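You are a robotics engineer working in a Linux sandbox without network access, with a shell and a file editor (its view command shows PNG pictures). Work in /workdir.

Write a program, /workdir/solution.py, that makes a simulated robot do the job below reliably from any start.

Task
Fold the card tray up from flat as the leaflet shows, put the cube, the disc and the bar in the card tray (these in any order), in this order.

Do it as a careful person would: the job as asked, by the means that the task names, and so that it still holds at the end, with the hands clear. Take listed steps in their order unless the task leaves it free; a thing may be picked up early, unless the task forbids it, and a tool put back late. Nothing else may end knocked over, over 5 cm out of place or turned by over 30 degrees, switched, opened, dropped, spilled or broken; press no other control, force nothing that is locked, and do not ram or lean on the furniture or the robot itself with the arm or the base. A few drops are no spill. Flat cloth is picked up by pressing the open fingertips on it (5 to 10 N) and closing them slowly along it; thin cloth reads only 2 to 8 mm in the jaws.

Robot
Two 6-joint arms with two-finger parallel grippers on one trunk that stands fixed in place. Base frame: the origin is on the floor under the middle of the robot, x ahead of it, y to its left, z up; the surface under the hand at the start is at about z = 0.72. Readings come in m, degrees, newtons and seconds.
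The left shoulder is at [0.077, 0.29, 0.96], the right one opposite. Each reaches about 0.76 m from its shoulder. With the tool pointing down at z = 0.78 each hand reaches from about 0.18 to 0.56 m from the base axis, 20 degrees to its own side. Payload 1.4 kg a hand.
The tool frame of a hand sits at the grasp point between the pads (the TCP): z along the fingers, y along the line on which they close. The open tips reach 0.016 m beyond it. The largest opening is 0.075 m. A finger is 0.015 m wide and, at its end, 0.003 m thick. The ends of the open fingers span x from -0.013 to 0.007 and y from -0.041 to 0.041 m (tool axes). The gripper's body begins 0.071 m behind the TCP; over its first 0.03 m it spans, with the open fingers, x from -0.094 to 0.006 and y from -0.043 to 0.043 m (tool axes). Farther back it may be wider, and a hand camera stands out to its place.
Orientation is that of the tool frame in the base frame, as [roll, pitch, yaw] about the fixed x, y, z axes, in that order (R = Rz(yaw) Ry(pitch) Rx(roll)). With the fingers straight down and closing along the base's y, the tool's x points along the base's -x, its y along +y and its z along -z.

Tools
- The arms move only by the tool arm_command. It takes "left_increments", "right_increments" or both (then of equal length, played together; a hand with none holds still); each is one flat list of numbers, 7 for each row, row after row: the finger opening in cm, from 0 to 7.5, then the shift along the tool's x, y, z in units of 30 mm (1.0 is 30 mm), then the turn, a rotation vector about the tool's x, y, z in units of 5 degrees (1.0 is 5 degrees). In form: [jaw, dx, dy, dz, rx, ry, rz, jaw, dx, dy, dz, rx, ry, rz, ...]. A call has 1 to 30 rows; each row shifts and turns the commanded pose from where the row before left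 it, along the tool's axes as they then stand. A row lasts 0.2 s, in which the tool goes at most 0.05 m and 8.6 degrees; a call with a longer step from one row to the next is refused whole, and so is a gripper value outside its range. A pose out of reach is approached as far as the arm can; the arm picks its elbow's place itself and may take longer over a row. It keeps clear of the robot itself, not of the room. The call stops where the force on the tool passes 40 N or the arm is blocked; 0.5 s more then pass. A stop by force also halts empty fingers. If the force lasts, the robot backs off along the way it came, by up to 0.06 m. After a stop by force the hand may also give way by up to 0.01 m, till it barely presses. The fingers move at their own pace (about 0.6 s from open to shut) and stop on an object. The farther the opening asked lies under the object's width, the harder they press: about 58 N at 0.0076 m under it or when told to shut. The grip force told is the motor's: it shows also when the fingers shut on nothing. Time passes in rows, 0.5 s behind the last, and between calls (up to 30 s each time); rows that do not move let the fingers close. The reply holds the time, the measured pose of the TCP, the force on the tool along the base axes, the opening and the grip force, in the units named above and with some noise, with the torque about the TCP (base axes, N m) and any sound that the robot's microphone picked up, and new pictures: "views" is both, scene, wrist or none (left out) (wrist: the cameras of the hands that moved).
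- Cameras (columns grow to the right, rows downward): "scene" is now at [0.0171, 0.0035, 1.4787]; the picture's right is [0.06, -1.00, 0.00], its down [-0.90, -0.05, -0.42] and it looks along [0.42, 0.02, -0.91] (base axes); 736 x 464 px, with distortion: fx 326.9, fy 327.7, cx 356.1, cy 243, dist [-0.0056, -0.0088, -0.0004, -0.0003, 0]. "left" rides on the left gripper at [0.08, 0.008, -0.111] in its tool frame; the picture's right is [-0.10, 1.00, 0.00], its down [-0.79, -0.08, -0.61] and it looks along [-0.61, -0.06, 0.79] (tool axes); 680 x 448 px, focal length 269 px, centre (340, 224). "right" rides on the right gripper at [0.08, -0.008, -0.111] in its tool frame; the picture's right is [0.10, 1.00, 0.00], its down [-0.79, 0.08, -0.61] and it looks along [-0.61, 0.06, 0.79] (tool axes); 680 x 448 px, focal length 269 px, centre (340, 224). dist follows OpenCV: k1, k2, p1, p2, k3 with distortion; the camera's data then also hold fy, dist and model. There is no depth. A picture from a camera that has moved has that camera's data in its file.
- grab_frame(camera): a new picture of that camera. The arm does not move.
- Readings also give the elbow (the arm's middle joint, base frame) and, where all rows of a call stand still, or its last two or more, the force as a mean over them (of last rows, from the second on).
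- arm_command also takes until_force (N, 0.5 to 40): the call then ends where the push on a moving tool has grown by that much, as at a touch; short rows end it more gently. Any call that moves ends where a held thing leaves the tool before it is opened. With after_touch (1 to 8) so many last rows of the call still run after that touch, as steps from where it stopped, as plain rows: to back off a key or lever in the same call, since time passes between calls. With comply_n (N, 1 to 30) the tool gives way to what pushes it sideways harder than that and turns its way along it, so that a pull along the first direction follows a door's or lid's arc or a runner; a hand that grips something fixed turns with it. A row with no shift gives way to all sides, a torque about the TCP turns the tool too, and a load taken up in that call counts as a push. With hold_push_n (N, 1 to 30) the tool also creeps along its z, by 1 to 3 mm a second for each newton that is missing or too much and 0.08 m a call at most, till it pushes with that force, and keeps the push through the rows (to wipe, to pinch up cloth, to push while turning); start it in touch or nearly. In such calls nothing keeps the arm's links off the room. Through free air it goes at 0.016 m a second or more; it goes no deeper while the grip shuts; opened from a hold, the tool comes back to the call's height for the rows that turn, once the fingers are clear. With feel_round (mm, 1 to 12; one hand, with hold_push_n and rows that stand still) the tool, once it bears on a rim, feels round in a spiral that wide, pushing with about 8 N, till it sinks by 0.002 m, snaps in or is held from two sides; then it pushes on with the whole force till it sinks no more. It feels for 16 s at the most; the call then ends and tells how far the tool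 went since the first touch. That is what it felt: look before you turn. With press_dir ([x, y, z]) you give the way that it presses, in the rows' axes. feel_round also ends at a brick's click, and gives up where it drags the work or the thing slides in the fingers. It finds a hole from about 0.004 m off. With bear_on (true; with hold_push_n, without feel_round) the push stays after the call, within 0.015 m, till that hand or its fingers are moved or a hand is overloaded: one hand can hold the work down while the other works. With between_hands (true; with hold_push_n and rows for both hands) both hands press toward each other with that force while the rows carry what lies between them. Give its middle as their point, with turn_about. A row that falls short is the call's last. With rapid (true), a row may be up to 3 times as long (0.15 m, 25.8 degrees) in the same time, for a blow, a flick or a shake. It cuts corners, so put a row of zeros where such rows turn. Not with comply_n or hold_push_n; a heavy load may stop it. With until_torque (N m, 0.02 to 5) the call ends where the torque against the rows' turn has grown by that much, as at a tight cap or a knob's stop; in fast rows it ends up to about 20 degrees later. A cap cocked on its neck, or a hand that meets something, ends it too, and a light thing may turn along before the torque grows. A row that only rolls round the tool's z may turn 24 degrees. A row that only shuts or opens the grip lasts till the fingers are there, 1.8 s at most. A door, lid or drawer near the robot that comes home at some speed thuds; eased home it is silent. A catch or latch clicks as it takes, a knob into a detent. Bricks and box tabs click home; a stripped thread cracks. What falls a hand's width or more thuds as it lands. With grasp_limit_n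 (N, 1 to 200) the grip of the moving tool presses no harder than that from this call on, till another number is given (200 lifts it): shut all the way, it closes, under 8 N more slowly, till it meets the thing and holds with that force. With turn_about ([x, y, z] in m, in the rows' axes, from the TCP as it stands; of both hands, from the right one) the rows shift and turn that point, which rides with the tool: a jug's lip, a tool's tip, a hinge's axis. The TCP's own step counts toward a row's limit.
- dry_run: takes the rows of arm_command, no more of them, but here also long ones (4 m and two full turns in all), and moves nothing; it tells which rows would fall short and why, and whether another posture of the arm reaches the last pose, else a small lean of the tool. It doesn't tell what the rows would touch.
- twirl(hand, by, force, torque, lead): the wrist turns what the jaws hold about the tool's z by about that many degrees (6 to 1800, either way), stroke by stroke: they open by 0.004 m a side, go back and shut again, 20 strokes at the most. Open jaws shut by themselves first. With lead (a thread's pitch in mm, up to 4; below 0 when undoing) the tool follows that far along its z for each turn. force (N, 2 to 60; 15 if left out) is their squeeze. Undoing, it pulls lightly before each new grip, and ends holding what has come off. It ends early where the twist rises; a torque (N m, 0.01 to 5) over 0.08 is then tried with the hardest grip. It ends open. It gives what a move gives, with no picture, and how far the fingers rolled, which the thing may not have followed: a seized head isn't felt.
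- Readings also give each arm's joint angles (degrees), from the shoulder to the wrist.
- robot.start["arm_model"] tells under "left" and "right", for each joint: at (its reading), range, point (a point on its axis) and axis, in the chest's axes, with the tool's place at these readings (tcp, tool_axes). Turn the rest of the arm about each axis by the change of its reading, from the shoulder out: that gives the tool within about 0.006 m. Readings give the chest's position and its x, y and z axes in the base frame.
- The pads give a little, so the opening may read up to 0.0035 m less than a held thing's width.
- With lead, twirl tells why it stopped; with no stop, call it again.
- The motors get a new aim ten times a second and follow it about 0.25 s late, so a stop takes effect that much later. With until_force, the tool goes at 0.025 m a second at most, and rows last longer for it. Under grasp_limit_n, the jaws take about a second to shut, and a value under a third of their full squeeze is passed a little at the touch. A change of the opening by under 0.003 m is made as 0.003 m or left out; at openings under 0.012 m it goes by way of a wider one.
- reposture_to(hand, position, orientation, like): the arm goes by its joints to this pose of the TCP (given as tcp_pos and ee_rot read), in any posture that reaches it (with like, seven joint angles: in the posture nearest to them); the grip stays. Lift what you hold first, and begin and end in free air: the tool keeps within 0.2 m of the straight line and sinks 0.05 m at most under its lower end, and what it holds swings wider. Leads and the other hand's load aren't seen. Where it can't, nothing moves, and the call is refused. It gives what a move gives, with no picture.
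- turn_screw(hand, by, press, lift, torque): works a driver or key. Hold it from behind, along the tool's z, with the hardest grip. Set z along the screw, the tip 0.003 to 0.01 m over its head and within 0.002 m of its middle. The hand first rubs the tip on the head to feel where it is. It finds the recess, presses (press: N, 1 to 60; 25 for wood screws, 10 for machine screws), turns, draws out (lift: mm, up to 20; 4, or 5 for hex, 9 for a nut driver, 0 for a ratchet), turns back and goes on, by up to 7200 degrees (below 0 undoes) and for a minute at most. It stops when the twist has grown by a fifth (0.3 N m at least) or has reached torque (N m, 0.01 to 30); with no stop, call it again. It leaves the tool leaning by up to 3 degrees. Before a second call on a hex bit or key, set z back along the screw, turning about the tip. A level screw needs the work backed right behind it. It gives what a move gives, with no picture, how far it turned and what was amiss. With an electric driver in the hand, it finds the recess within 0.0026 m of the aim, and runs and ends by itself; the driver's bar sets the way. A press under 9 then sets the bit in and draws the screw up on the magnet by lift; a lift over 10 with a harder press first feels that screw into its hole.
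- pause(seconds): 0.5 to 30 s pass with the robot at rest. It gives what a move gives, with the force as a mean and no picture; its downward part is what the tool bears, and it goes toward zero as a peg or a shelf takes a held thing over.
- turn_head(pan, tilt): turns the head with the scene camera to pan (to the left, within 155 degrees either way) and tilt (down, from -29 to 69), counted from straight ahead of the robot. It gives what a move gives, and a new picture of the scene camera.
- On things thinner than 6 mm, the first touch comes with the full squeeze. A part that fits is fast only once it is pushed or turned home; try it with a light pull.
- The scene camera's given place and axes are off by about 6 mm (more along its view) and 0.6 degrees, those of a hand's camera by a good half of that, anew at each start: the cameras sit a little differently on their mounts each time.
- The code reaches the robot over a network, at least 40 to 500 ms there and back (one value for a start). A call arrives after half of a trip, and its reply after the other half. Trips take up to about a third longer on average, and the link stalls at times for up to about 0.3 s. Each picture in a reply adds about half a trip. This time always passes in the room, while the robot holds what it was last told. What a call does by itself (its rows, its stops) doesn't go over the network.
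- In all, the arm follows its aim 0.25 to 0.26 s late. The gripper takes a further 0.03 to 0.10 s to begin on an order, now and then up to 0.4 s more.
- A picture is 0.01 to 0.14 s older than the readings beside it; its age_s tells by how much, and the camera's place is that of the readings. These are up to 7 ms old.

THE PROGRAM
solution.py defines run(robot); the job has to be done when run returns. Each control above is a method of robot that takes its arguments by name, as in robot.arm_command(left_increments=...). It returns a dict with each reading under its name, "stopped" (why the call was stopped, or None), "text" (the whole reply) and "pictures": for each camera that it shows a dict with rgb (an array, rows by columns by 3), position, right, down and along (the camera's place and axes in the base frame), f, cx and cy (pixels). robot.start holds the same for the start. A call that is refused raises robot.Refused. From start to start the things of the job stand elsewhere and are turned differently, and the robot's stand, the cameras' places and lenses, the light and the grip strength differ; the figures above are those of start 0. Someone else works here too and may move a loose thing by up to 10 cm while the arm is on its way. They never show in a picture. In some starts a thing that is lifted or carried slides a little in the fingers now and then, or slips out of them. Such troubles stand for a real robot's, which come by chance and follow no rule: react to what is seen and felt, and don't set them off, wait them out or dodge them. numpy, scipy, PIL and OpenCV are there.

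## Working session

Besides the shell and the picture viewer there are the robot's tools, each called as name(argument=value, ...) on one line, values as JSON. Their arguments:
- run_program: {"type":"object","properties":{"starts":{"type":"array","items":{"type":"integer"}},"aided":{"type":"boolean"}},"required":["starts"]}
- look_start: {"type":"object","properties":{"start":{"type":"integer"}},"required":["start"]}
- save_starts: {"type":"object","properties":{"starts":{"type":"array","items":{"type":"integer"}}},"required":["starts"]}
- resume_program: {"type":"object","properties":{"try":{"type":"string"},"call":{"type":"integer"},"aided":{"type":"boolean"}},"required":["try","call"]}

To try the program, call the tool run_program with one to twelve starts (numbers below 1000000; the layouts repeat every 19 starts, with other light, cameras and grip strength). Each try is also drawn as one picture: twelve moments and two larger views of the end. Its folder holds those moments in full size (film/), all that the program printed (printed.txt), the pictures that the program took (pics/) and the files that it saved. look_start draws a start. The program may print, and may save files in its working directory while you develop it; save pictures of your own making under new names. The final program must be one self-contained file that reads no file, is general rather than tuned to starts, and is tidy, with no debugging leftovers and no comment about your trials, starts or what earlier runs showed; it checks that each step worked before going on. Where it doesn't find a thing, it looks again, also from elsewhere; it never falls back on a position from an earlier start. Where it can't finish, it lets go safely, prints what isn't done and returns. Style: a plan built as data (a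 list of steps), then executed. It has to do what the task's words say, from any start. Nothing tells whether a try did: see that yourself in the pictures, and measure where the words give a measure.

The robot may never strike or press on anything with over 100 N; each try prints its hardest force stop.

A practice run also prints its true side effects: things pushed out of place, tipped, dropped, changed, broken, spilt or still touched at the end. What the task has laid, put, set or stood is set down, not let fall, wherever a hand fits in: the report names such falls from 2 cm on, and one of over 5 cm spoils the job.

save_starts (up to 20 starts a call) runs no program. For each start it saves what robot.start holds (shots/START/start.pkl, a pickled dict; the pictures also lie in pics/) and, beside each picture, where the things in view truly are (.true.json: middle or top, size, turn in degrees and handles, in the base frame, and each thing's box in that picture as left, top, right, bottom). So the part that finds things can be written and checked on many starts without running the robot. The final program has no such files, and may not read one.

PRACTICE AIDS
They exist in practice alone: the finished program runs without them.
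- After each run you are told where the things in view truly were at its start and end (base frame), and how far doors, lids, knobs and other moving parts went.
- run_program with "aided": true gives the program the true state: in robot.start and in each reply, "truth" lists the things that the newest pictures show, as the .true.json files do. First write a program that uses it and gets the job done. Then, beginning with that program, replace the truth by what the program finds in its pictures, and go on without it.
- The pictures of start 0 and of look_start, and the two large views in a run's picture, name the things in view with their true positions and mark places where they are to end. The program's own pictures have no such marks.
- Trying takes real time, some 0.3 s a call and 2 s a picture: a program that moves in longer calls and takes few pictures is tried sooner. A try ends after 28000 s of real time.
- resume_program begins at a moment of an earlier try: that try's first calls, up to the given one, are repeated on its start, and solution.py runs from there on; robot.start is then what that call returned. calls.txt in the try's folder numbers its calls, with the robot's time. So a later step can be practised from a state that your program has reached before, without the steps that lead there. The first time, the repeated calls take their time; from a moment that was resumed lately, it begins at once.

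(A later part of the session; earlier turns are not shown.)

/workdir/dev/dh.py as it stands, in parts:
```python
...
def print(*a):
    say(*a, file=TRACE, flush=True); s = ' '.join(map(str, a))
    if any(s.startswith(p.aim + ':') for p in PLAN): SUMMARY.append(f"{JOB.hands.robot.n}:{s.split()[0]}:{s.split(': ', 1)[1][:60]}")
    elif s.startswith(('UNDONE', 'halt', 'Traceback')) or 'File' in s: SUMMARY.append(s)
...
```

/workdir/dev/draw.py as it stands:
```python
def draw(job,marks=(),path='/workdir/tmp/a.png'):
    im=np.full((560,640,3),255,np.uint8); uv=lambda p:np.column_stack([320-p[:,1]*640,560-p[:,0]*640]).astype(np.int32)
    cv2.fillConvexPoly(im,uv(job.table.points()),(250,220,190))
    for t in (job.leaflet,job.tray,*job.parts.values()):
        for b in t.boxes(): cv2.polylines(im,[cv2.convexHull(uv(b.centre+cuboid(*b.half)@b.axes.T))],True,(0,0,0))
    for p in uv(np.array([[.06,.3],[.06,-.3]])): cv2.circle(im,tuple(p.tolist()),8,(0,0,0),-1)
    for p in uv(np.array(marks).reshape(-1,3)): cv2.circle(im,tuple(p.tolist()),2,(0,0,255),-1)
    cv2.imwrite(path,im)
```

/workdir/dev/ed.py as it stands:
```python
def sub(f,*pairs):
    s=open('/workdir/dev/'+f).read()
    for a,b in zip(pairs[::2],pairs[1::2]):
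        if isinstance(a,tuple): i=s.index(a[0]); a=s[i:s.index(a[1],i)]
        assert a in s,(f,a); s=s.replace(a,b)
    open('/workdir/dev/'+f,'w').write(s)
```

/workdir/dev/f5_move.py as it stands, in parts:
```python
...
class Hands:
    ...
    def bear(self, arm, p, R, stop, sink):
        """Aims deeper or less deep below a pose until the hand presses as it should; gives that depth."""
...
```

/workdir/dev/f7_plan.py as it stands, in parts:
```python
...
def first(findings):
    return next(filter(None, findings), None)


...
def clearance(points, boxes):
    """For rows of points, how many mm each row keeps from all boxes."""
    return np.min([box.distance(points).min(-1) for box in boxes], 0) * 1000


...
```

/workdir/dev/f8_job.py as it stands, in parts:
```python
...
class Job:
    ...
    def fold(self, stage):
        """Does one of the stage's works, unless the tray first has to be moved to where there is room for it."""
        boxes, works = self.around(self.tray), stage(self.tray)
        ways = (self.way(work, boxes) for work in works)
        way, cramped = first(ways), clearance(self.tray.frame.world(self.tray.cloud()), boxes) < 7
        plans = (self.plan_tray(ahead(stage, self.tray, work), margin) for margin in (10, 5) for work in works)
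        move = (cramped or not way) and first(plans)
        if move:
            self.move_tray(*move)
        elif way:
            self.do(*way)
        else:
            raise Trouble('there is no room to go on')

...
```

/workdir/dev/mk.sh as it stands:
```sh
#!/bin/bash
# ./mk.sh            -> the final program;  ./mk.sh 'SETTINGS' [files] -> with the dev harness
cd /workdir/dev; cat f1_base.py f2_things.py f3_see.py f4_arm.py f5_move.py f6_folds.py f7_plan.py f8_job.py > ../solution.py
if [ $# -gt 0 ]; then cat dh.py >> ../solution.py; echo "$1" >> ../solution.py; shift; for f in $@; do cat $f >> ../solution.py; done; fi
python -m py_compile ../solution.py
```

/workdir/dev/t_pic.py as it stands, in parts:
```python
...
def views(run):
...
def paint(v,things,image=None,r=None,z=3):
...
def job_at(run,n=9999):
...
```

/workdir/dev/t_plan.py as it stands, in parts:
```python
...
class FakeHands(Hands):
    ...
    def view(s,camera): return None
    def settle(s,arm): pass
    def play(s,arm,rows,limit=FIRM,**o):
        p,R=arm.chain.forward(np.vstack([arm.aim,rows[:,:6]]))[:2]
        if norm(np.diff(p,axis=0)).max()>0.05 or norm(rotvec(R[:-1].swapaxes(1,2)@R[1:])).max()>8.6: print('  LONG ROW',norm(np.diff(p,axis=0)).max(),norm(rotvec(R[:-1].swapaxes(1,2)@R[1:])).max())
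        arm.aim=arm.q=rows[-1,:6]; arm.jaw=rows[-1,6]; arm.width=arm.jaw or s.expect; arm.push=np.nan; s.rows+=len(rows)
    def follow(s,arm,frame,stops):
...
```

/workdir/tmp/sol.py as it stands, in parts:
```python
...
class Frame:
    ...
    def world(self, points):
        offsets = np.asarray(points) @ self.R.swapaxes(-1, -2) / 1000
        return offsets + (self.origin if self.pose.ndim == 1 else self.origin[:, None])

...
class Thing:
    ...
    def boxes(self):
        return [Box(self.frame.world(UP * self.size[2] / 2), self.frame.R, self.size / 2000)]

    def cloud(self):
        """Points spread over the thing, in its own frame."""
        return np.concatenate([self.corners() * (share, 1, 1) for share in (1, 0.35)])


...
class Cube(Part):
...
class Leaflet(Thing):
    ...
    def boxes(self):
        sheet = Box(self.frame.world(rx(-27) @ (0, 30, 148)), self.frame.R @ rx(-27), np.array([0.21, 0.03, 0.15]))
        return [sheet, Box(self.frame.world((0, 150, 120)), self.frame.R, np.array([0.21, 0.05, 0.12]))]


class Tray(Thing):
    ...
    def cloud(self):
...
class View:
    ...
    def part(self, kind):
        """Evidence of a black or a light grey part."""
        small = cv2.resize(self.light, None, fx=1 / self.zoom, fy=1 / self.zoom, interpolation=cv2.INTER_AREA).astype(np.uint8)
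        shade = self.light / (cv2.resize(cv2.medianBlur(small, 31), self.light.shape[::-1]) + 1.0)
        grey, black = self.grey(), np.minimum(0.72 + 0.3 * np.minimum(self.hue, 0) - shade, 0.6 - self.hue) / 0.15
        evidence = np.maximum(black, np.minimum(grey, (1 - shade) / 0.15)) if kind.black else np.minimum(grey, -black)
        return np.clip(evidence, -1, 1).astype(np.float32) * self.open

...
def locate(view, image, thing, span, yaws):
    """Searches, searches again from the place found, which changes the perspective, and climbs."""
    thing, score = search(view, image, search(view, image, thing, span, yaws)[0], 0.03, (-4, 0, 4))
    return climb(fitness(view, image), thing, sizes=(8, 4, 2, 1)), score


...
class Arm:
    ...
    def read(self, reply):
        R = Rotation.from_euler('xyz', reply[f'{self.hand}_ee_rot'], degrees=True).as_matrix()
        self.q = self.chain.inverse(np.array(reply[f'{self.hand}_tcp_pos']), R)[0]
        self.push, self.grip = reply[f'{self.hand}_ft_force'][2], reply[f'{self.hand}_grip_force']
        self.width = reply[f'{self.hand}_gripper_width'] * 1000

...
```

```bash
cd /workdir/dev && python - <<'E'
from ed import sub
sub('f8_job.py',
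"""        ways = (self.way(work, boxes) for work in works)
        way, cramped = first(ways), clearance(self.tray.frame.world(self.tray.cloud()), boxes) < 7
""",
"""        way = first(self.way(work, boxes) for work in works)
        cramped = clearance(self.tray.frame.world(self.tray.cloud()), self.leaflet.boxes()) < 7
""")
sub('t_plan.py',"    def settle(s,arm): pass\n","    def settle(s,arm): pass\n    def bear(s,*a): return 0.\n","arm.push=np.nan;","arm.push=np.nan; arm.grip=20*(arm.jaw<60);")
E
nproc; (for g in "0 1 2" "3 4 5" "6 7 8" "9 11 12" "13 14 15" "16 17 18"; do timeout 550 python t_plan.py $g > /workdir/tmp/plan_${g// /_}.txt 2>&1 & done; wait); cat /workdir/tmp/plan_*_*_*.txt | cut -c1-330
```

```text
2
0 [   0.326   -0.109 -165.   ] r:w+13 r:w+26 r:w+72 r:w-13 r:w-26 r:w-72 r:w+87 r:w-87 [r 0.35,-0.10,-95] r:e++90 r:e+-90 l:e-+90 [r 0.35,-0.12,85] r:e--90 l:o+31 l:o+90 r:o-31 r:o-90 l:part1 l:part2 l:part3 | ok 73s rows 2818
1 [   0.28    -0.202 -126.   ] r:w+13 r:w+26 r:w-13 r:w-26 [r 0.35,-0.20,-126] r:w-72 [r 0.35,-0.08,-76] l:w+72 l:w+87 l:w-87 r:e++90 r:e+-90 [r 0.37,-0.04,94] r:e-+90 r:e--90 l:o+31 l:o+90 r:o-31 r:o-90 l:part1 l:part2 r:part3 | ok 117s rows 2798
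2 [   0.429   -0.195 -111.   ] r:w+13 r:w+26 r:w-13 r:w-26 r:w-72 [r 0.37,-0.12,-51] l:w+72 l:w+87 l:w-87 r:e++90 r:e+-90 [r 0.39,-0.06,-101] l:e-+90 l:e--90 r:o+31 r:o+90 l:o-31 l:o-90 l:part1 l:part1 l:part2 l:part3 | ok 66s rows 2894
13 [   0.358   -0.118 -133.   ] r:w+13 r:w+26 r:w+72 r:w-13 r:w-26 r:w-72 r:w+87 r:w-87 l:e--90 [r 0.35,-0.12,-93] r:e++90 r:e+-90 l:e-+90 r:o+31 r:o+90 l:o-31 l:o-90 l:part1 l:part2 l:part3 | ok 56s rows 2686
14 [   0.396   -0.134 -122.   ] r:w+13 r:w+26 r:w+72 r:w-13 r:w-26 r:w-72 r:w+87 r:w-87 r:e++90 l:e--90 [r 0.41,-0.18,-112] r:e+-90 [r 0.39,-0.20,78] r:e-+90 r:o+31 l:o+90 r:o-31 r:o-90 r:part1 l:part1 r:part2 r:part3 | ok 91s rows 2962
15 [   0.374   -0.175 -129.   ] r:w+13 r:w+26 r:w+72 r:w-13 r:w-26 r:w-72 r:w+87 r:w-87 r:e++90 l:e--90 [r 0.37,-0.18,-109] r:e+-90 [r 0.37,-0.20,101] r:e-+90 r:o+31 l:o+90 r:o-31 r:o-90 r:part1 l:part1 r:part2 r:part3 | ok 88s rows 2884
16 [   0.448   -0.158 -158.   ] [r 0.35,-0.16,-158] r:w+13 r:w+26 r:w+72 r:w-13 r:w-26 r:w-72 r:w+87 r:w-87 [r 0.37,-0.12,-88] r:e++90 r:e+-90 l:e-+90 [r 0.35,-0.06,82] r:e--90 l:o+31 l:o+90 r:o-31 r:o-90 l:part0 r:part1 l:part2 l:part3 | ok 90s rows 2966
17 [   0.318   -0.131 -165.   ] r:w+13 r:w+26 r:w+72 r:w-13 r:w-26 r:w-72 r:w+87 r:w-87 [r 0.39,-0.24,-115] r:e++90 r:e+-90 [r 0.35,-0.22,95] r:e-+90 r:e--90 r:o+31 l:o+90 r:o-31 r:o-90 l:part0 r:part1 r:part2 r:part3 | ok 78s rows 2724
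18 [   0.455   -0.091 -166.   ] r:w+13 r:w+26 r:w+72 r:w-13 r:w-26 r:w-72 r:w+87 r:w-87 [r 0.39,-0.10,-96] r:e++90 r:e+-90 l:e-+90 [r 0.41,-0.06,-106] l:e--90 r:o+31 r:o+90 l:o-31 l:o-90 l:part0 l:part1 l:part1 l:part2 l:part2 l:part3 | ok 85s rows 2980
3 [   0.375   -0.205 -137.   ] r:w+13 r:w+26 r:w-13 r:w-26 r:w-72 [r 0.35,-0.18,-127] r:w+72 r:w+87 r:w-87 r:e++90 l:e--90 [r 0.39,-0.12,-97] r:e+-90 [r 0.41,-0.10,83] r:e-+90 l:o+31 l:o+90 r:o-31 r:o-90 l:part1 r:part1 r:part2 l:part3 | ok 87s rows 2979
4 [   0.345   -0.142 -100.   ] r:w+13 r:w+26 r:w-13 r:w-26 [r 0.41,-0.14,-100] r:w-72 [r 0.37,-0.12,-50] l:w+72 l:w+87 l:w-87 r:e++90 r:e+-90 [r 0.37,-0.12,80] r:e-+90 r:e--90 l:o+31 l:o+90 r:o-31 r:o-90 l:part1 l:part2 l:part3 | ok 79s rows 2850
5 [   0.341   -0.108 -114.   ] r:w+13 r:w+26 r:w+72 r:w-13 r:w-26 [r 0.33,-0.08,-84] [l 0.41,-0.00,-74] l:w-72 l:w+87 l:w-87 r:e++90 r:e+-90 l:e-+90 [r 0.41,-0.02,-104] l:e--90 r:o+31 r:o+90 l:o-31 l:o-90 l:part1 l:part2 r:part3 | ok 78s rows 2836
6 [   0.404   -0.052 -149.   ] r:w+13 r:w+26 r:w+72 r:w-13 r:w-26 r:w-72 r:w+87 r:w-87 l:e--90 [r 0.39,-0.02,-89] r:e++90 r:e+-90 l:e-+90 r:o+31 r:o+90 l:o-31 l:o-90 l:part1 l:part2 l:part3 | ok 55s rows 2783
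7 [   0.305   -0.135 -102.   ] r:w+13 r:w+26 r:w+72 [r 0.33,-0.10,58] r:w-13 r:w-26 r:w-72 r:w+87 r:w-87 l:e++90 l:e+-90 [l 0.35,-0.12,88] r:e-+90 r:e--90 l:o+31 l:o+90 r:o-31 r:o-90 l:part1 l:part2 l:part3 | ok 80s rows 2768
8 [   0.332   -0.21  -168.   ] r:w+13 r:w+26 r:w+72 r:w-13 r:w-26 r:w-72 r:w+87 r:w-87 [r 0.33,-0.22,-88] r:e++90 r:e+-90 [r 0.37,-0.20,102] r:e-+90 r:e--90 r:o+31 l:o+90 r:o-31 r:o-90 r:part0 r:part1 r:part2 r:part3 | ok 71s rows 2738
9 [  0.442  -0.201 -99.   ] r:w+13 r:w+26 r:w-13 r:w-26 r:w-72 [r 0.37,-0.18,-59] l:w+72 l:w+87 l:w-87 r:e++90 r:e+-90 [r 0.37,-0.24,71] r:e-+90 r:e--90 r:o+31 l:o+90 r:o-31 [r 0.37,-0.20,81] r:o-90 r:part1 r:part2 r:part3 | ok 84s rows 2800
11 [   0.292   -0.041 -131.   ] r:w+13 r:w+26 r:w+72 r:w-13 r:w-26 [r 0.37,-0.14,-121] r:w-72 r:w+87 r:w-87 r:e++90 l:e--90 [r 0.39,-0.00,99] l:e+-90 r:e-+90 l:o+31 l:o+90 r:o-31 r:o-90 l:part1 l:part1 l:part2 l:part3 | ok 103s rows 2961
12 [   0.323   -0.147 -164.   ] r:w+13 r:w+26 r:w+72 r:w-13 r:w-26 r:w-72 r:w+87 r:w-87 [r 0.35,-0.14,-94] r:e++90 r:e+-90 l:e-+90 [r 0.41,-0.04,-104] l:e--90 r:o+31 r:o+90 l:o-31 l:o-90 l:part0 r:part1 r:part2 l:part3 | ok 64s rows 2831
```

```bash
cd /workdir/dev && ./mk.sh 'FIRST=0'
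```

```text
(no output)
```

run_program(starts=[33,34,36,37,19,21,30,27], aided=true)

```text
start 33: the program ran to its end; ended at 1483 s after 509 calls; force stops 0; side effects: none; picture: runs/082_start33/film.png
truly, at the start (base frame, m): card tray middle [0.396, -0.134, 0.721], turned -122.0 degrees; cube middle [0.381, 0.068, 0.736], turned 3.0 degrees; card tray inside top [0.4, -0.136, 0.723], turned -122.0 degrees; disc middle [0.646, 0.028, 0.73], turned -162.0 degrees; bar middle [0.619, -0.156, 0.729], turned -52.0 degrees; card tray left front ear middle [0.387, 0.016, 0.721], turned to 0.0 degrees (shut 90.0, open 0.0); card tray right outer wall middle [0.331, -0.24, 0.721], turned to 0.0 degrees (shut 90.0, open 0.0); card tray right wall top middle [0.315, -0.265, 0.721], turned to 0.0 degrees (shut 90.0, open 0.0); card tray front wall middle [0.322, -0.087, 0.721], turned to 0.0 degrees (shut 90.0, open 0.0); card tray left wall top middle [0.478, -0.002, 0.721], turned to 0.0 degrees (shut 90.0, open 0.0); card tray left outer wall middle [0.462, -0.028, 0.721], turned to 0.0 degrees (shut 90.0, open 0.0); card tray left inner wall middle [0.494, 0.023, 0.721], turned to 0.0 degrees (shut 90.0, open 0.0); card tray right inner wall middle [0.299, -0.29, 0.721], turned to 0.0 degrees (shut 90.0, open 0.0); card tray right front ear middle [0.258, -0.192, 0.721], turned to 0.0 degrees (shut 90.0, open 0.0); card tray right back ear middle [0.406, -0.283, 0.721], turned to 0.0 degrees (shut 90.0, open 0.0); card tray back wall middle [0.471, -0.18, 0.721], turned to 0.0 degrees (shut 90.0, open 0.0)
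truly, at the end (base frame, m): card tray middle [0.491, -0.052, 0.721], turned -96.0 degrees; cube middle [0.492, -0.004, 0.739], turned 9.0 degrees; card tray inside top [0.495, -0.052, 0.723], turned -96.0 degrees; disc middle [0.482, -0.105, 0.733], turned -161.0 degrees; bar middle [0.493, -0.051, 0.732], turned -83.0 degrees; black hose plug middle [0.139, -0.553, 0.727], turned 45.0 degrees; red hose plug middle [0.113, -0.594, 0.727], turned 45.0 degrees; yellow air hose middle [-0.025, -0.521, 0.724]; yellow hose plug middle [0.08, -0.627, 0.727], turned 45.0 degrees; card tray right front ear middle [0.447, -0.143, 0.746], turned to 89.5 degrees (shut 90.0, open 0.0); card tray right wall top middle [0.481, -0.147, 0.774], turned to 92.4 degrees (shut 90.0, open 0.0); red hose plug middle [-0.097, -0.384, 0.727], turned -135.0 degrees; card tray left wall top middle [0.501, 0.043, 0.775], turned to 83.8 degrees (shut 90.0, open 0.0); leaflet middle [0.597, -0.377, 0.853], turned -138.0 degrees; card tray right outer wall middle [0.48, -0.15, 0.748], turned to 89.5 degrees (shut 90.0, open 0.0); card tray right inner wall middle [0.481, -0.143, 0.748], turned to 86.9 degrees (shut 90.0, open 0.0)
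truly, parts that move: card tray left front ear turns from 90 (shut) to 0 (open) degrees: 0 at the start, -16 to 151.9 on the way, 89.5 at the end; card tray right outer wall turns from 90 (shut) to 0 (open) degrees: 0 at the start, -0.1 to 90.5 on the way, 89.5 at the end; card tray right wall top turns from 90 (shut) to 0 (open) degrees: 0 at the start, 0 to 93.9 on the way, 92.4 at the end; card tray front wall turns from 90 (shut) to 0 (open) degrees: 0 at the start, 0 to 143.7 on the way, 90.3 at the end; card tray left wall top turns from 90 (shut) to 0 (open) degrees: 0 at the start, 0 to 84.4 on the way, 83.8 at the end; card tray left outer wall turns from 90 (shut) to 0 (open) degrees: 0 at the start, -0.1 to 90.5 on the way, 89.5 at the end; card tray left inner wall turns from 90 (shut) to 0 (open) degrees: 0 at the start, 0 to 109.3 on the way, 95.4 at the end; card tray right inner wall turns from 90 (shut) to 0 (open) degrees: 0 at the start, 0 to 109.1 on the way, 86.9 at the end
UNDONE [] clicks {('locked', 1): 2, ('locked', -1): 2} calls 509 t 1483

start 34: the program ran to its end; ended at 1579 s after 541 calls; force stops 0; side effects: none; picture: runs/082_start34/film.png
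truly, at the start (base frame, m): card tray middle [0.374, -0.175, 0.721], turned -129.0 degrees; cube middle [0.638, -0.044, 0.736], turned 37.0 degrees; card tray inside top [0.377, -0.177, 0.723], turned -129.0 degrees; disc middle [0.693, 0.094, 0.73], turned -121.0 degrees; bar middle [0.505, 0.056, 0.729], turned 74.0 degrees; card tray left front ear middle [0.383, -0.025, 0.721], turned to 0.0 degrees (shut 90.0, open 0.0); card tray left inner wall middle [0.49, -0.031, 0.721], turned to 0.0 degrees (shut 90.0, open 0.0); card tray left wall top middle [0.471, -0.054, 0.721], turned to 0.0 degrees (shut 90.0, open 0.0); card tray left outer wall middle [0.452, -0.077, 0.721], turned to 0.0 degrees (shut 90.0, open 0.0); card tray front wall middle [0.305, -0.119, 0.721], turned to 0.0 degrees (shut 90.0, open 0.0); card tray right front ear middle [0.23, -0.215, 0.721], turned to 0.0 degrees (shut 90.0, open 0.0); card tray right outer wall middle [0.295, -0.272, 0.721], turned to 0.0 degrees (shut 90.0, open 0.0); card tray right wall top middle [0.277, -0.295, 0.721], turned to 0.0 degrees (shut 90.0, open 0.0); card tray right inner wall middle [0.258, -0.318, 0.721], turned to 0.0 degrees (shut 90.0, open 0.0); card tray right back ear middle [0.365, -0.324, 0.721], turned to 0.0 degrees (shut 90.0, open 0.0); card tray back wall middle [0.443, -0.23, 0.721], turned to 0.0 degrees (shut 90.0, open 0.0)
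truly, at the end (base frame, m): card tray middle [0.385, -0.206, 0.721], turned 103.0 degrees; cube middle [0.395, -0.253, 0.739], turned 73.0 degrees; card tray inside top [0.381, -0.207, 0.723], turned 103.0 degrees; disc middle [0.371, -0.155, 0.733], turned -130.0 degrees; bar middle [0.386, -0.207, 0.732], turned 103.0 degrees; card tray left back ear middle [0.374, -0.306, 0.747], turned to 89.5 degrees (shut 90.0, open 0.0); card tray left wall top middle [0.407, -0.299, 0.774], turned to 91.6 degrees (shut 90.0, open 0.0); black air hose middle [0.147, -0.491, 0.724]; card tray back wall middle [0.325, -0.22, 0.748], turned to 90.1 degrees (shut 90.0, open 0.0); card tray left outer wall middle [0.408, -0.302, 0.748], turned to 89.5 degrees (shut 90.0, open 0.0); card tray left inner wall middle [0.406, -0.295, 0.748], turned to 87.6 degrees (shut 90.0, open 0.0); red air hose middle [0.114, -0.524, 0.724]; card tray left front ear middle [0.441, -0.291, 0.747], turned to 89.5 degrees (shut 90.0, open 0.0); black hose plug middle [0.245, -0.589, 0.727], turned 45.0 degrees; yellow air hose middle [0.081, -0.557, 0.724]; card tray right wall top middle [0.363, -0.113, 0.774], turned to 92.1 degrees (shut 90.0, open 0.0)
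truly, parts that move: card tray left front ear turns from 90 (shut) to 0 (open) degrees: 0 at the start, -15 to 151.8 on the way, 89.5 at the end; card tray left inner wall turns from 90 (shut) to 0 (open) degrees: 0 at the start, 0 to 108.5 on the way, 87.6 at the end; card tray left wall top turns from 90 (shut) to 0 (open) degrees: 0 at the start, -0.1 to 92.8 on the way, 91.6 at the end; card tray left outer wall turns from 90 (shut) to 0 (open) degrees: 0 at the start, -0.1 to 90.5 on the way, 89.5 at the end; card tray front wall turns from 90 (shut) to 0 (open) degrees: 0 at the start, 0 to 143.6 on the way, 89.4 at the end; card tray right front ear turns from 90 (shut) to 0 (open) degrees: 0 at the start, -15 to 151.8 on the way, 89.5 at the end; card tray right outer wall turns from 90 (shut) to 0 (open) degrees: 0 at the start, -0.1 to 90.5 on the way, 89.5 at the end; card tray right wall top turns from 90 (shut) to 0 (open) degrees: 0 at the start, 0 to 93.5 on the way, 92.1 at the end
UNDONE [] clicks {('locked', 1): 2, ('locked', -1): 2} calls 541 t 1579

start 36: the program ran to its end; ended at 1449 s after 507 calls; force stops 0; side effects: none; picture: runs/082_start36/film.png
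truly, at the start (base frame, m): card tray middle [0.318, -0.131, 0.721], turned -165.0 degrees; cube middle [0.403, 0.051, 0.736], turned -155.0 degrees; card tray inside top [0.319, -0.135, 0.723], turned -165.0 degrees; disc middle [0.579, -0.029, 0.73], turned 83.0 degrees; bar middle [0.715, 0.043, 0.729], turned -137.0 degrees; card tray back wall middle [0.341, -0.217, 0.721], turned to 0.0 degrees (shut 90.0, open 0.0); card tray right back ear middle [0.222, -0.246, 0.721], turned to 0.0 degrees (shut 90.0, open 0.0); card tray left back ear middle [0.458, -0.184, 0.721], turned to 0.0 degrees (shut 90.0, open 0.0); card tray right outer wall middle [0.197, -0.163, 0.721], turned to 0.0 degrees (shut 90.0, open 0.0); card tray left outer wall middle [0.439, -0.1, 0.721], turned to 0.0 degrees (shut 90.0, open 0.0); card tray front wall middle [0.296, -0.046, 0.721], turned to 0.0 degrees (shut 90.0, open 0.0); card tray right wall top middle [0.169, -0.171, 0.721], turned to 0.0 degrees (shut 90.0, open 0.0); card tray left wall top middle [0.468, -0.092, 0.721], turned to 0.0 degrees (shut 90.0, open 0.0); card tray right inner wall middle [0.14, -0.178, 0.721], turned to 0.0 degrees (shut 90.0, open 0.0); card tray left inner wall middle [0.497, -0.085, 0.721], turned to 0.0 degrees (shut 90.0, open 0.0); card tray right front ear middle [0.178, -0.078, 0.721], turned to 0.0 degrees (shut 90.0, open 0.0)
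truly, at the end (base frame, m): card tray middle [0.336, -0.223, 0.721], turned 94.0 degrees; cube middle [0.339, -0.176, 0.739], turned -161.0 degrees; card tray inside top [0.332, -0.224, 0.723], turned 94.0 degrees; disc middle [0.34, -0.265, 0.733], turned 127.0 degrees; bar middle [0.34, -0.225, 0.732], turned -100.0 degrees; card tray left wall top middle [0.343, -0.318, 0.774], turned to 93.5 degrees (shut 90.0, open 0.0); card tray left outer wall middle [0.343, -0.322, 0.748], turned to 89.5 degrees (shut 90.0, open 0.0); card tray left inner wall middle [0.343, -0.315, 0.748], turned to 85.7 degrees (shut 90.0, open 0.0); card tray back wall middle [0.275, -0.228, 0.748], turned to 89.5 degrees (shut 90.0, open 0.0); black air hose middle [0.076, -0.491, 0.724]; black hose plug middle [0.174, -0.589, 0.727], turned 45.0 degrees; card tray front wall middle [0.398, -0.219, 0.748], turned to 89.4 degrees (shut 90.0, open 0.0); card tray right wall top middle [0.33, -0.128, 0.774], turned to 91.1 degrees (shut 90.0, open 0.0); red air hose middle [0.043, -0.524, 0.724]; card tray right inner wall middle [0.33, -0.132, 0.748], turned to 88.1 degrees (shut 90.0, open 0.0); card tray right outer wall middle [0.33, -0.125, 0.748], turned to 89.5 degrees (shut 90.0, open 0.0)
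truly, parts that move: card tray back wall turns from 90 (shut) to 0 (open) degrees: 0 at the start, 0 to 145.1 on the way, 89.5 at the end; card tray right back ear turns from 90 (shut) to 0 (open) degrees: 0 at the start, -19.9 to 150.9 on the way, 89.5 at the end; card tray left back ear turns from 90 (shut) to 0 (open) degrees: 0 at the start, -19.9 to 152.8 on the way, 89.5 at the end; card tray right outer wall turns from 90 (shut) to 0 (open) degrees: 0 at the start, -0.1 to 90.5 on the way, 89.5 at the end; card tray left outer wall turns from 90 (shut) to 0 (open) degrees: 0 at the start, -0.1 to 90.1 on the way, 89.5 at the end; card tray front wall turns from 90 (shut) to 0 (open) degrees: 0 at the start, 0 to 145.9 on the way, 89.4 at the end; card tray right wall top turns from 90 (shut) to 0 (open) degrees: 0 at the start, 0 to 92.6 on the way, 91.1 at the end; card tray left wall top turns from 90 (shut) to 0 (open) degrees: 0 at the start, 0 to 94.9 on the way, 93.5 at the end
UNDONE [] clicks {('locked', 1): 2, ('locked', -1): 2} calls 507 t 1449

start 37: the program ran to its end; ended at 1709 s after 547 calls; force stops 0; side effects: none; picture: runs/082_start37/film.png
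truly, at the start (base frame, m): card tray middle [0.455, -0.091, 0.721], turned -166.0 degrees; cube middle [0.688, 0.019, 0.736], turned 19.0 degrees; card tray inside top [0.456, -0.095, 0.723], turned -166.0 degrees; disc middle [0.667, 0.119, 0.73], turned 31.0 degrees; bar middle [0.632, 0.239, 0.729], turned -3.0 degrees; card tray right wall top middle [0.304, -0.127, 0.721], turned to 0.0 degrees (shut 90.0, open 0.0); card tray right inner wall middle [0.276, -0.134, 0.721], turned to 0.0 degrees (shut 90.0, open 0.0); card tray right outer wall middle [0.333, -0.12, 0.721], turned to 0.0 degrees (shut 90.0, open 0.0); card tray right back ear middle [0.357, -0.204, 0.721], turned to 0.0 degrees (shut 90.0, open 0.0); card tray right front ear middle [0.316, -0.035, 0.721], turned to 0.0 degrees (shut 90.0, open 0.0); card tray back wall middle [0.476, -0.177, 0.721], turned to 0.0 degrees (shut 90.0, open 0.0); card tray front wall middle [0.434, -0.005, 0.721], turned to 0.0 degrees (shut 90.0, open 0.0); black air hose middle [0.182, -0.385, 0.724]; card tray left outer wall middle [0.576, -0.061, 0.721], turned to 0.0 degrees (shut 90.0, open 0.0); card tray left back ear middle [0.594, -0.146, 0.721], turned to 0.0 degrees (shut 90.0, open 0.0); card tray left front ear middle [0.553, 0.022, 0.721], turned to 0.0 degrees (shut 90.0, open 0.0)
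truly, at the end (base frame, m): card tray middle [0.422, -0.044, 0.721], turned -94.0 degrees; cube middle [0.419, -0.091, 0.739], turned 56.0 degrees; card tray inside top [0.426, -0.044, 0.723], turned -94.0 degrees; disc middle [0.42, 0.002, 0.733], turned 22.0 degrees; bar middle [0.423, -0.045, 0.732], turned -64.0 degrees; black air hose middle [0.182, -0.385, 0.724]; red air hose middle [0.149, -0.418, 0.724]; black hose plug middle [0.281, -0.483, 0.727], turned 45.0 degrees; yellow air hose middle [0.116, -0.451, 0.724]; red hose plug middle [0.254, -0.523, 0.727], turned 45.0 degrees; yellow hose plug middle [0.221, -0.556, 0.727], turned 45.0 degrees; card tray left wall top middle [0.428, 0.051, 0.775], turned to 88.5 degrees (shut 90.0, open 0.0); card tray left outer wall middle [0.428, 0.054, 0.748], turned to 89.5 degrees (shut 90.0, open 0.0); card tray right wall top middle [0.416, -0.139, 0.774], turned to 92.3 degrees (shut 90.0, open 0.0); card tray left inner wall middle [0.428, 0.047, 0.749], turned to 90.7 degrees (shut 90.0, open 0.0); card tray right outer wall middle [0.416, -0.143, 0.748], turned to 89.5 degrees (shut 90.0, open 0.0)
truly, parts that move: card tray right wall top turns from 90 (shut) to 0 (open) degrees: 0 at the start, 0 to 93.8 on the way, 92.3 at the end; card tray right inner wall turns from 90 (shut) to 0 (open) degrees: 0 at the start, -0.1 to 110.1 on the way, 86.9 at the end; card tray right outer wall turns from 90 (shut) to 0 (open) degrees: 0 at the start, -0.1 to 90.5 on the way, 89.5 at the end; card tray right back ear turns from 90 (shut) to 0 (open) degrees: 0 at the start, -17.4 to 150.7 on the way, 89.5 at the end; card tray right front ear turns from 90 (shut) to 0 (open) degrees: 0 at the start, -19.8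 to 153 on the way, 89.5 at the end; card tray back wall turns from 90 (shut) to 0 (open) degrees: 0 at the start, 0 to 144.2 on the way, 89.4 at the end; card tray front wall turns from 90 (shut) to 0 (open) degrees: 0 at the start, 0 to 145.1 on the way, 90.5 at the end; card tray left outer wall turns from 90 (shut) to 0 (open) degrees: 0 at the start, -0.1 to 90.5 on the way, 89.5 at the end
UNDONE [] clicks {('locked', 1): 2, ('locked', -1): 2} calls 547 t 1708

start 19: the program ran to its end; ended at 2490 s after 800 calls; force stops 0; side effects: none; picture: runs/082_start19/film.png
truly, at the start (base frame, m): card tray middle [0.326, -0.109, 0.721], turned -165.0 degrees; cube middle [0.438, 0.164, 0.736], turned 66.0 degrees; card tray inside top [0.327, -0.113, 0.723], turned -165.0 degrees; disc middle [0.531, 0.146, 0.73], turned 163.0 degrees; bar middle [0.557, 0.08, 0.729], turned 144.0 degrees; card tray left front ear middle [0.421, 0.006, 0.721], turned to 0.0 degrees (shut 90.0, open 0.0); card tray front wall middle [0.303, -0.024, 0.721], turned to 0.0 degrees (shut 90.0, open 0.0); card tray back wall middle [0.348, -0.195, 0.721], turned to 0.0 degrees (shut 90.0, open 0.0); card tray right outer wall middle [0.205, -0.141, 0.721], turned to 0.0 degrees (shut 90.0, open 0.0); card tray left outer wall middle [0.446, -0.077, 0.721], turned to 0.0 degrees (shut 90.0, open 0.0); card tray right front ear middle [0.185, -0.057, 0.721], turned to 0.0 degrees (shut 90.0, open 0.0); card tray right back ear middle [0.23, -0.225, 0.721], turned to 0.0 degrees (shut 90.0, open 0.0); card tray left back ear middle [0.466, -0.162, 0.721], turned to 0.0 degrees (shut 90.0, open 0.0); card tray left wall top middle [0.475, -0.07, 0.721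], turned to 0.0 degrees (shut 90.0, open 0.0); card tray left inner wall middle [0.504, -0.062, 0.721], turned to 0.0 degrees (shut 90.0, open 0.0); leaflet middle [0.664, -0.243, 0.853], turned -150.0 degrees
truly, at the end (base frame, m): card tray middle [0.332, -0.093, 0.721], turned 93.0 degrees; cube middle [0.33, -0.148, 0.739], turned 78.0 degrees; card tray inside top [0.328, -0.094, 0.723], turned 93.0 degrees; disc middle [0.317, -0.047, 0.733], turned -176.0 degrees; bar middle [0.332, -0.093, 0.732], turned 92.0 degrees; black hose plug middle [0.174, -0.518, 0.727], turned 45.0 degrees; black air hose middle [0.076, -0.421, 0.724]; card tray left wall top middle [0.337, -0.189, 0.774], turned to 92.1 degrees (shut 90.0, open 0.0); red hose plug middle [0.148, -0.558, 0.727], turned 45.0 degrees; card tray left outer wall middle [0.337, -0.192, 0.748], turned to 89.5 degrees (shut 90.0, open 0.0); red air hose middle [0.043, -0.453, 0.724]; card tray left inner wall middle [0.337, -0.185, 0.748], turned to 87.1 degrees (shut 90.0, open 0.0); yellow hose plug middle [0.115, -0.592, 0.727], turned 45.0 degrees; yellow air hose middle [0.01, -0.486, 0.724]; card tray right wall top middle [0.328, 0.002, 0.775], turned to 88.9 degrees (shut 90.0, open 0.0); card tray right outer wall middle [0.328, 0.005, 0.748], turned to 89.5 degrees (shut 90.0, open 0.0)
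truly, parts that move: card tray left front ear turns from 90 (shut) to 0 (open) degrees: 0 at the start, -14.2 to 152.1 on the way, 89.5 at the end; card tray front wall turns from 90 (shut) to 0 (open) degrees: 0 at the start, 0 to 143.2 on the way, 89.2 at the end; card tray back wall turns from 90 (shut) to 0 (open) degrees: 0 at the start, 0 to 145.8 on the way, 90.1 at the end; card tray right outer wall turns from 90 (shut) to 0 (open) degrees: 0 at the start, -1.4 to 90.5 on the way, 89.5 at the end; card tray left outer wall turns from 90 (shut) to 0 (open) degrees: 0 at the start, -0.1 to 90.5 on the way, 89.5 at the end; card tray right front ear turns from 90 (shut) to 0 (open) degrees: 0 at the start, -14.2 to 151.8 on the way, 89.5 at the end; card tray right back ear turns from 90 (shut) to 0 (open) degrees: 0 at the start, -21.5 to 152.4 on the way, 89.5 at the end; card tray left back ear turns from 90 (shut) to 0 (open) degrees: 0 at the start, -21.5 to 152.3 on the way, 89.5 at the end
551:put:the cube is not to be seen | 595:put:the cube is not to be seen | 636:put:the cube is not to be seen | 677:put:the cube is not to be seen | 718:put:the cube is not to be seen | 759:put:the cube is not to be seen | 800:put:the cube is not to be seen | UNDONE ['put the cube in the tray'] clicks {('locked', 1): 2, ('locked', -1): 2} calls 800 t 2490

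start 21: the program ran to its end; ended at 1544 s after 560 calls; force stops 0; side effects: none; picture: runs/082_start21/film.png
truly, at the start (base frame, m): card tray middle [0.429, -0.195, 0.721], turned -111.0 degrees; cube middle [0.526, 0.097, 0.736], turned -98.0 degrees; card tray inside top [0.433, -0.197, 0.723], turned -111.0 degrees; disc middle [0.707, 0.04, 0.73], turned -138.0 degrees; bar middle [0.657, 0.102, 0.729], turned -77.0 degrees; card tray left front ear middle [0.392, -0.05, 0.721], turned to 0.0 degrees (shut 90.0, open 0.0); card tray left inner wall middle [0.495, -0.023, 0.721], turned to 0.0 degrees (shut 90.0, open 0.0); card tray left wall top middle [0.484, -0.05, 0.721], turned to 0.0 degrees (shut 90.0, open 0.0); card tray front wall middle [0.347, -0.164, 0.721], turned to 0.0 degrees (shut 90.0, open 0.0); card tray left outer wall middle [0.474, -0.078, 0.721], turned to 0.0 degrees (shut 90.0, open 0.0); card tray right front ear middle [0.305, -0.278, 0.721], turned to 0.0 degrees (shut 90.0, open 0.0); card tray right outer wall middle [0.385, -0.312, 0.721], turned to 0.0 degrees (shut 90.0, open 0.0); card tray right wall top middle [0.374, -0.34, 0.721], turned to 0.0 degrees (shut 90.0, open 0.0); card tray right inner wall middle [0.364, -0.367, 0.721], turned to 0.0 degrees (shut 90.0, open 0.0); card tray left back ear middle [0.554, -0.112, 0.721], turned to 0.0 degrees (shut 90.0, open 0.0); card tray back wall middle [0.512, -0.226, 0.721], turned to 0.0 degrees (shut 90.0, open 0.0)
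truly, at the end (base frame, m): card tray middle [0.362, -0.14, 0.721], turned 93.0 degrees; cube middle [0.362, -0.186, 0.739], turned -85.0 degrees; card tray inside top [0.358, -0.14, 0.723], turned 93.0 degrees; disc middle [0.347, -0.092, 0.733], turned -139.0 degrees; bar middle [0.355, -0.139, 0.732], turned -78.0 degrees; black air hose middle [0.147, -0.421, 0.724]; card tray left wall top middle [0.367, -0.235, 0.774], turned to 92.3 degrees (shut 90.0, open 0.0); red air hose middle [0.114, -0.453, 0.724]; card tray left back ear middle [0.333, -0.237, 0.746], turned to 89.5 degrees (shut 90.0, open 0.0); black hose plug middle [0.245, -0.518, 0.727], turned 45.0 degrees; card tray left outer wall middle [0.367, -0.239, 0.748], turned to 89.5 degrees (shut 90.0, open 0.0); card tray left inner wall middle [0.367, -0.231, 0.748], turned to 86.9 degrees (shut 90.0, open 0.0); black hose plug middle [0.049, -0.322, 0.727], turned -135.0 degrees; yellow air hose middle [0.081, -0.486, 0.724]; red hose plug middle [0.219, -0.558, 0.727], turned 45.0 degrees; card tray left front ear middle [0.401, -0.233, 0.747], turned to 89.5 degrees (shut 90.0, open 0.0)
truly, parts that move: card tray left front ear turns from 90 (shut) to 0 (open) degrees: 0 at the start, -20.7 to 151.6 on the way, 89.5 at the end; card tray left inner wall turns from 90 (shut) to 0 (open) degrees: 0 at the start, 0 to 109.9 on the way, 86.9 at the end; card tray left wall top turns from 90 (shut) to 0 (open) degrees: 0 at the start, 0 to 93.7 on the way, 92.3 at the end; card tray front wall turns from 90 (shut) to 0 (open) degrees: 0 at the start, 0 to 145.4 on the way, 89.3 at the end; card tray left outer wall turns from 90 (shut) to 0 (open) degrees: 0 at the start, -0.1 to 90.5 on the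 way, 89.5 at the end; card tray right front ear turns from 90 (shut) to 0 (open) degrees: 0 at the start, -20.7 to 151.5 on the way, 89.5 at the end; card tray right outer wall turns from 90 (shut) to 0 (open) degrees: 0 at the start, -0.1 to 90.5 on the way, 89.5 at the end; card tray right wall top turns from 90 (shut) to 0 (open) degrees: 0 at the start, 0 to 89.3 on the way, 88.2 at the end
UNDONE [] clicks {('locked', 1): 2, ('locked', -1): 2} calls 560 t 1544

start 30: the program ran to its end; ended at 1560 s after 509 calls; force stops 0; side effects: none; picture: runs/082_start30/film.png
truly, at the start (base frame, m): card tray middle [0.292, -0.041, 0.721], turned -131.0 degrees; cube middle [0.522, 0.077, 0.736], turned 147.0 degrees; card tray inside top [0.295, -0.044, 0.723], turned -131.0 degrees; disc middle [0.678, 0.117, 0.73], turned 105.0 degrees; bar middle [0.479, 0.188, 0.729], turned -76.0 degrees; card tray back wall middle [0.358, -0.1, 0.721], turned to 0.0 degrees (shut 90.0, open 0.0); card tray left front ear middle [0.308, 0.108, 0.721], turned to 0.0 degrees (shut 90.0, open 0.0); card tray left inner wall middle [0.414, 0.097, 0.721], turned to 0.0 degrees (shut 90.0, open 0.0); card tray left wall top middle [0.394, 0.075, 0.721], turned to 0.0 degrees (shut 90.0, open 0.0); card tray right back ear middle [0.276, -0.19, 0.721], turned to 0.0 degrees (shut 90.0, open 0.0); card tray left outer wall middle [0.375, 0.052, 0.721], turned to 0.0 degrees (shut 90.0, open 0.0); card tray right outer wall middle [0.209, -0.135, 0.721], turned to 0.0 degrees (shut 90.0, open 0.0); card tray right wall top middle [0.189, -0.157, 0.721], turned to 0.0 degrees (shut 90.0, open 0.0); card tray front wall middle [0.226, 0.017, 0.721],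 turned to 0.0 degrees (shut 90.0, open 0.0); card tray left back ear middle [0.438, -0.007, 0.721], turned to 0.0 degrees (shut 90.0, open 0.0); card tray right inner wall middle [0.17, -0.179, 0.721], turned to 0.0 degrees (shut 90.0, open 0.0)
truly, at the end (base frame, m): card tray middle [0.376, -0.041, 0.721], turned -89.0 degrees; cube middle [0.373, -0.089, 0.739], turned 152.0 degrees; card tray inside top [0.38, -0.041, 0.723], turned -89.0 degrees; disc middle [0.363, 0.007, 0.733], turned 106.0 degrees; bar middle [0.378, -0.038, 0.732], turned -74.0 degrees; black hose plug middle [0.174, -0.518, 0.727], turned 45.0 degrees; black air hose middle [0.076, -0.421, 0.724]; red hose plug middle [0.148, -0.558, 0.727], turned 45.0 degrees; red air hose middle [0.043, -0.453, 0.724]; card tray left wall top middle [0.374, 0.054, 0.775], turned to 87.7 degrees (shut 90.0, open 0.0); card tray left front ear middle [0.34, 0.053, 0.746], turned to 89.5 degrees (shut 90.0, open 0.0); card tray left outer wall middle [0.374, 0.057, 0.748], turned to 89.5 degrees (shut 90.0, open 0.0); card tray left inner wall middle [0.374, 0.05, 0.749], turned to 91.5 degrees (shut 90.0, open 0.0); card tray right wall top middle [0.377, -0.137, 0.774], turned to 92.4 degrees (shut 90.0, open 0.0); yellow hose plug middle [0.115, -0.592, 0.727], turned 45.0 degrees; yellow air hose middle [0.01, -0.486, 0.724]
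truly, parts that move: card tray back wall turns from 90 (shut) to 0 (open) degrees: 0 at the start, 0 to 143.1 on the way, 89.4 at the end; card tray left front ear turns from 90 (shut) to 0 (open) degrees: 0 at the start, -18 to 151.8 on the way, 89.5 at the end; card tray left inner wall turns from 90 (shut) to 0 (open) degrees: 0 at the start, 0 to 107.2 on the way, 91.5 at the end; card tray left wall top turns from 90 (shut) to 0 (open) degrees: 0 at the start, 0 to 88.9 on the way, 87.7 at the end; card tray right back ear turns from 90 (shut) to 0 (open) degrees: 0 at the start, -13.9 to 151.7 on the way, 89.5 at the end; card tray left outer wall turns from 90 (shut) to 0 (open) degrees: 0 at the start, -0.1 to 90.5 on the way, 89.5 at the end; card tray right outer wall turns from 90 (shut) to 0 (open) degrees: 0 at the start, -0.2 to 90.5 on the way, 89.5 at the end; card tray right wall top turns from 90 (shut) to 0 (open) degrees: 0 at the start, 0 to 93.9 on the way, 92.4 at the end
480:put:the left hand does not hold what it should | UNDONE [] clicks {('locked', 1): 2, ('locked', -1): 2} calls 509 t 1559

start 27: the program ran to its end; ended at 1509 s after 467 calls; force stops 0; side effects: none; picture: runs/082_start27/film.png
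truly, at the start (base frame, m): card tray middle [0.332, -0.21, 0.721], turned -168.0 degrees; cube middle [0.449, -0.019, 0.736], turned -158.0 degrees; card tray inside top [0.333, -0.214, 0.723], turned -168.0 degrees; disc middle [0.633, -0.083, 0.73], turned -103.0 degrees; bar middle [0.725, -0.117, 0.729], turned 109.0 degrees; card tray back wall middle [0.35, -0.296, 0.721], turned to 0.0 degrees (shut 90.0, open 0.0); card tray front wall middle [0.314, -0.123, 0.721], turned to 0.0 degrees (shut 90.0, open 0.0); card tray right outer wall middle [0.21, -0.235, 0.721], turned to 0.0 degrees (shut 90.0, open 0.0); card tray right back ear middle [0.231, -0.32, 0.721], turned to 0.0 degrees (shut 90.0, open 0.0); card tray left outer wall middle [0.454, -0.184, 0.721], turned to 0.0 degrees (shut 90.0, open 0.0); card tray right front ear middle [0.195, -0.15, 0.721], turned to 0.0 degrees (shut 90.0, open 0.0); card tray right wall top middle [0.181, -0.242, 0.721], turned to 0.0 degrees (shut 90.0, open 0.0); card tray left back ear middle [0.469, -0.269, 0.721], turned to 0.0 degrees (shut 90.0, open 0.0); card tray left front ear middle [0.434, -0.1, 0.721], turned to 0.0 degrees (shut 90.0, open 0.0); card tray left wall top middle [0.484, -0.178, 0.721], turned to 0.0 degrees (shut 90.0, open 0.0); card tray right inner wall middle [0.152, -0.248, 0.721], turned to 0.0 degrees (shut 90.0, open 0.0)
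truly, at the end (base frame, m): card tray middle [0.344, -0.221, 0.721], turned 98.0 degrees; cube middle [0.334, -0.178, 0.739], turned -157.0 degrees; card tray inside top [0.34, -0.222, 0.723], turned 98.0 degrees; disc middle [0.341, -0.27, 0.733], turned -136.0 degrees; bar middle [0.347, -0.222, 0.732], turned 113.0 degrees; card tray left wall top middle [0.357, -0.316, 0.774], turned to 93.6 degrees (shut 90.0, open 0.0); card tray left back ear middle [0.322, -0.32, 0.747], turned to 89.5 degrees (shut 90.0, open 0.0); card tray left outer wall middle [0.357, -0.319, 0.748], turned to 89.5 degrees (shut 90.0, open 0.0); card tray left inner wall middle [0.356, -0.312, 0.748], turned to 85.7 degrees (shut 90.0, open 0.0); card tray back wall middle [0.283, -0.229, 0.748], turned to 89.1 degrees (shut 90.0, open 0.0); card tray left front ear middle [0.391, -0.311, 0.747], turned to 89.5 degrees (shut 90.0, open 0.0); black air hose middle [0.111, -0.527, 0.724]; card tray front wall middle [0.405, -0.213, 0.748], turned to 89.4 degrees (shut 90.0, open 0.0); card tray right wall top middle [0.332, -0.127, 0.775], turned to 84.4 degrees (shut 90.0, open 0.0); red air hose middle [0.078, -0.559, 0.724]; card tray right inner wall middle [0.332, -0.131, 0.749], turned to 94.8 degrees (shut 90.0, open 0.0)
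truly, parts that move: card tray back wall turns from 90 (shut) to 0 (open) degrees: 0 at the start, 0 to 144.7 on the way, 89.1 at the end; card tray front wall turns from 90 (shut) to 0 (open) degrees: 0 at the start, 0 to 145.9 on the way, 89.4 at the end; card tray right outer wall turns from 90 (shut) to 0 (open) degrees: 0 at the start, -2.9 to 90.5 on the way, 89.5 at the end; card tray right back ear turns from 90 (shut) to 0 (open) degrees: 0 at the start, -18.7 to 151.5 on the way, 89.5 at the end; card tray left outer wall turns from 90 (shut) to 0 (open) degrees: 0 at the start, -0.1 to 90.5 on the way, 89.5 at the end; card tray right front ear turns from 90 (shut) to 0 (open) degrees: 0 at the start, -21.8 to 152.2 on the way, 89.5 at the end; card tray right wall top turns from 90 (shut) to 0 (open) degrees: 0 at the start, -0.8 to 85.6 on the way, 84.4 at the end; card tray left back ear turns from 90 (shut) to 0 (open) degrees: 0 at the start, -18.7 to 151.8 on the way, 89.5 at the end
UNDONE [] clicks {('locked', 1): 2, ('locked', -1): 2} calls 467 t 1508
```

```bash
cd /workdir/dev
grep -E " put " ../runs/082_start19/trace.txt | head -5 | cut -c1-170; python - <<'E'
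exec(open('t_pic.py').read())
V=views('082:19'); ns=[n for n in V if 490<n<535]; print([(n,V[n].camera) for n in ns])
job=job_at('082:19',520); ims=[]
for n in [n for n in ns if V[n].camera!='scene'][:4]:
    v=V[n](); t=v.truth.get('cube')
    true=Cube((0.33,-0.148,78)); ev=v.part(Cube)
    seen,score=locate(v,ev,true,0.04,np.arange(-45,45,7.5)); print(n,score,seen.frame.pose*(1000,1000,1))
    ims.append(np.vstack([paint(v,[true,seen],r=80,z=2),paint(v,[true,seen],ev,r=80,z=2)]))
cv2.imwrite('/workdir/tmp/a.png',np.hstack(ims))
E
```

```text
519 t1548 put l12@507 l4@514 q0.99 (0.333,-0.094,93) err [ 0.5 -1.1] -0 disc [-2.2 -3.3]-1 cube [-4.3 -5.7]3 bar* [ 1.6 -0.1]1
533 t1579 put l12@521 l4@528 q0.99 (0.332,-0.094,93) err [ 0.4 -1.1] -0 cube [-3.6 -6.9]10 bar* [ 1.4 -0.2]1 disc* [ 1.6 -3.1]-1
549 t1612 put l13@537 l4@544 q0.99 (0.332,-0.094,93) err [ 0.4 -1. ] -0 bar* [ 1.4 -0.1]1 disc* [ 1.6 -3. ]-1 cube [4.8 4.9]-15
551 t1618 put  (0.332,-0.094,93) err [ 0.4 -1. ] -0 bar* [ 1.4 -0.1]1 disc* [ 1.6 -3. ]-1
595 t1770 put  (0.332,-0.094,93) err [ 0.4 -1. ] -0 bar* [ 1.4 -0.1]1 disc* [ 1.6 -3. ]-1
[(503, 'right'), (505, 'scene'), (507, 'left'), (514, 'left'), (517, 'left'), (519, 'scene'), (521, 'left'), (528, 'left'), (531, 'left'), (533, 'scene')]
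503 0.11177439987659454 [281.6 -46.6  87. ]
507 -0.1862686425447464 [394.3 -77.6  37. ]
514 -0.02368372678756714 [ 273.  -112.4  103.5]
517 0.2954303026199341 [ 272.4 -137.5   97.5]
```

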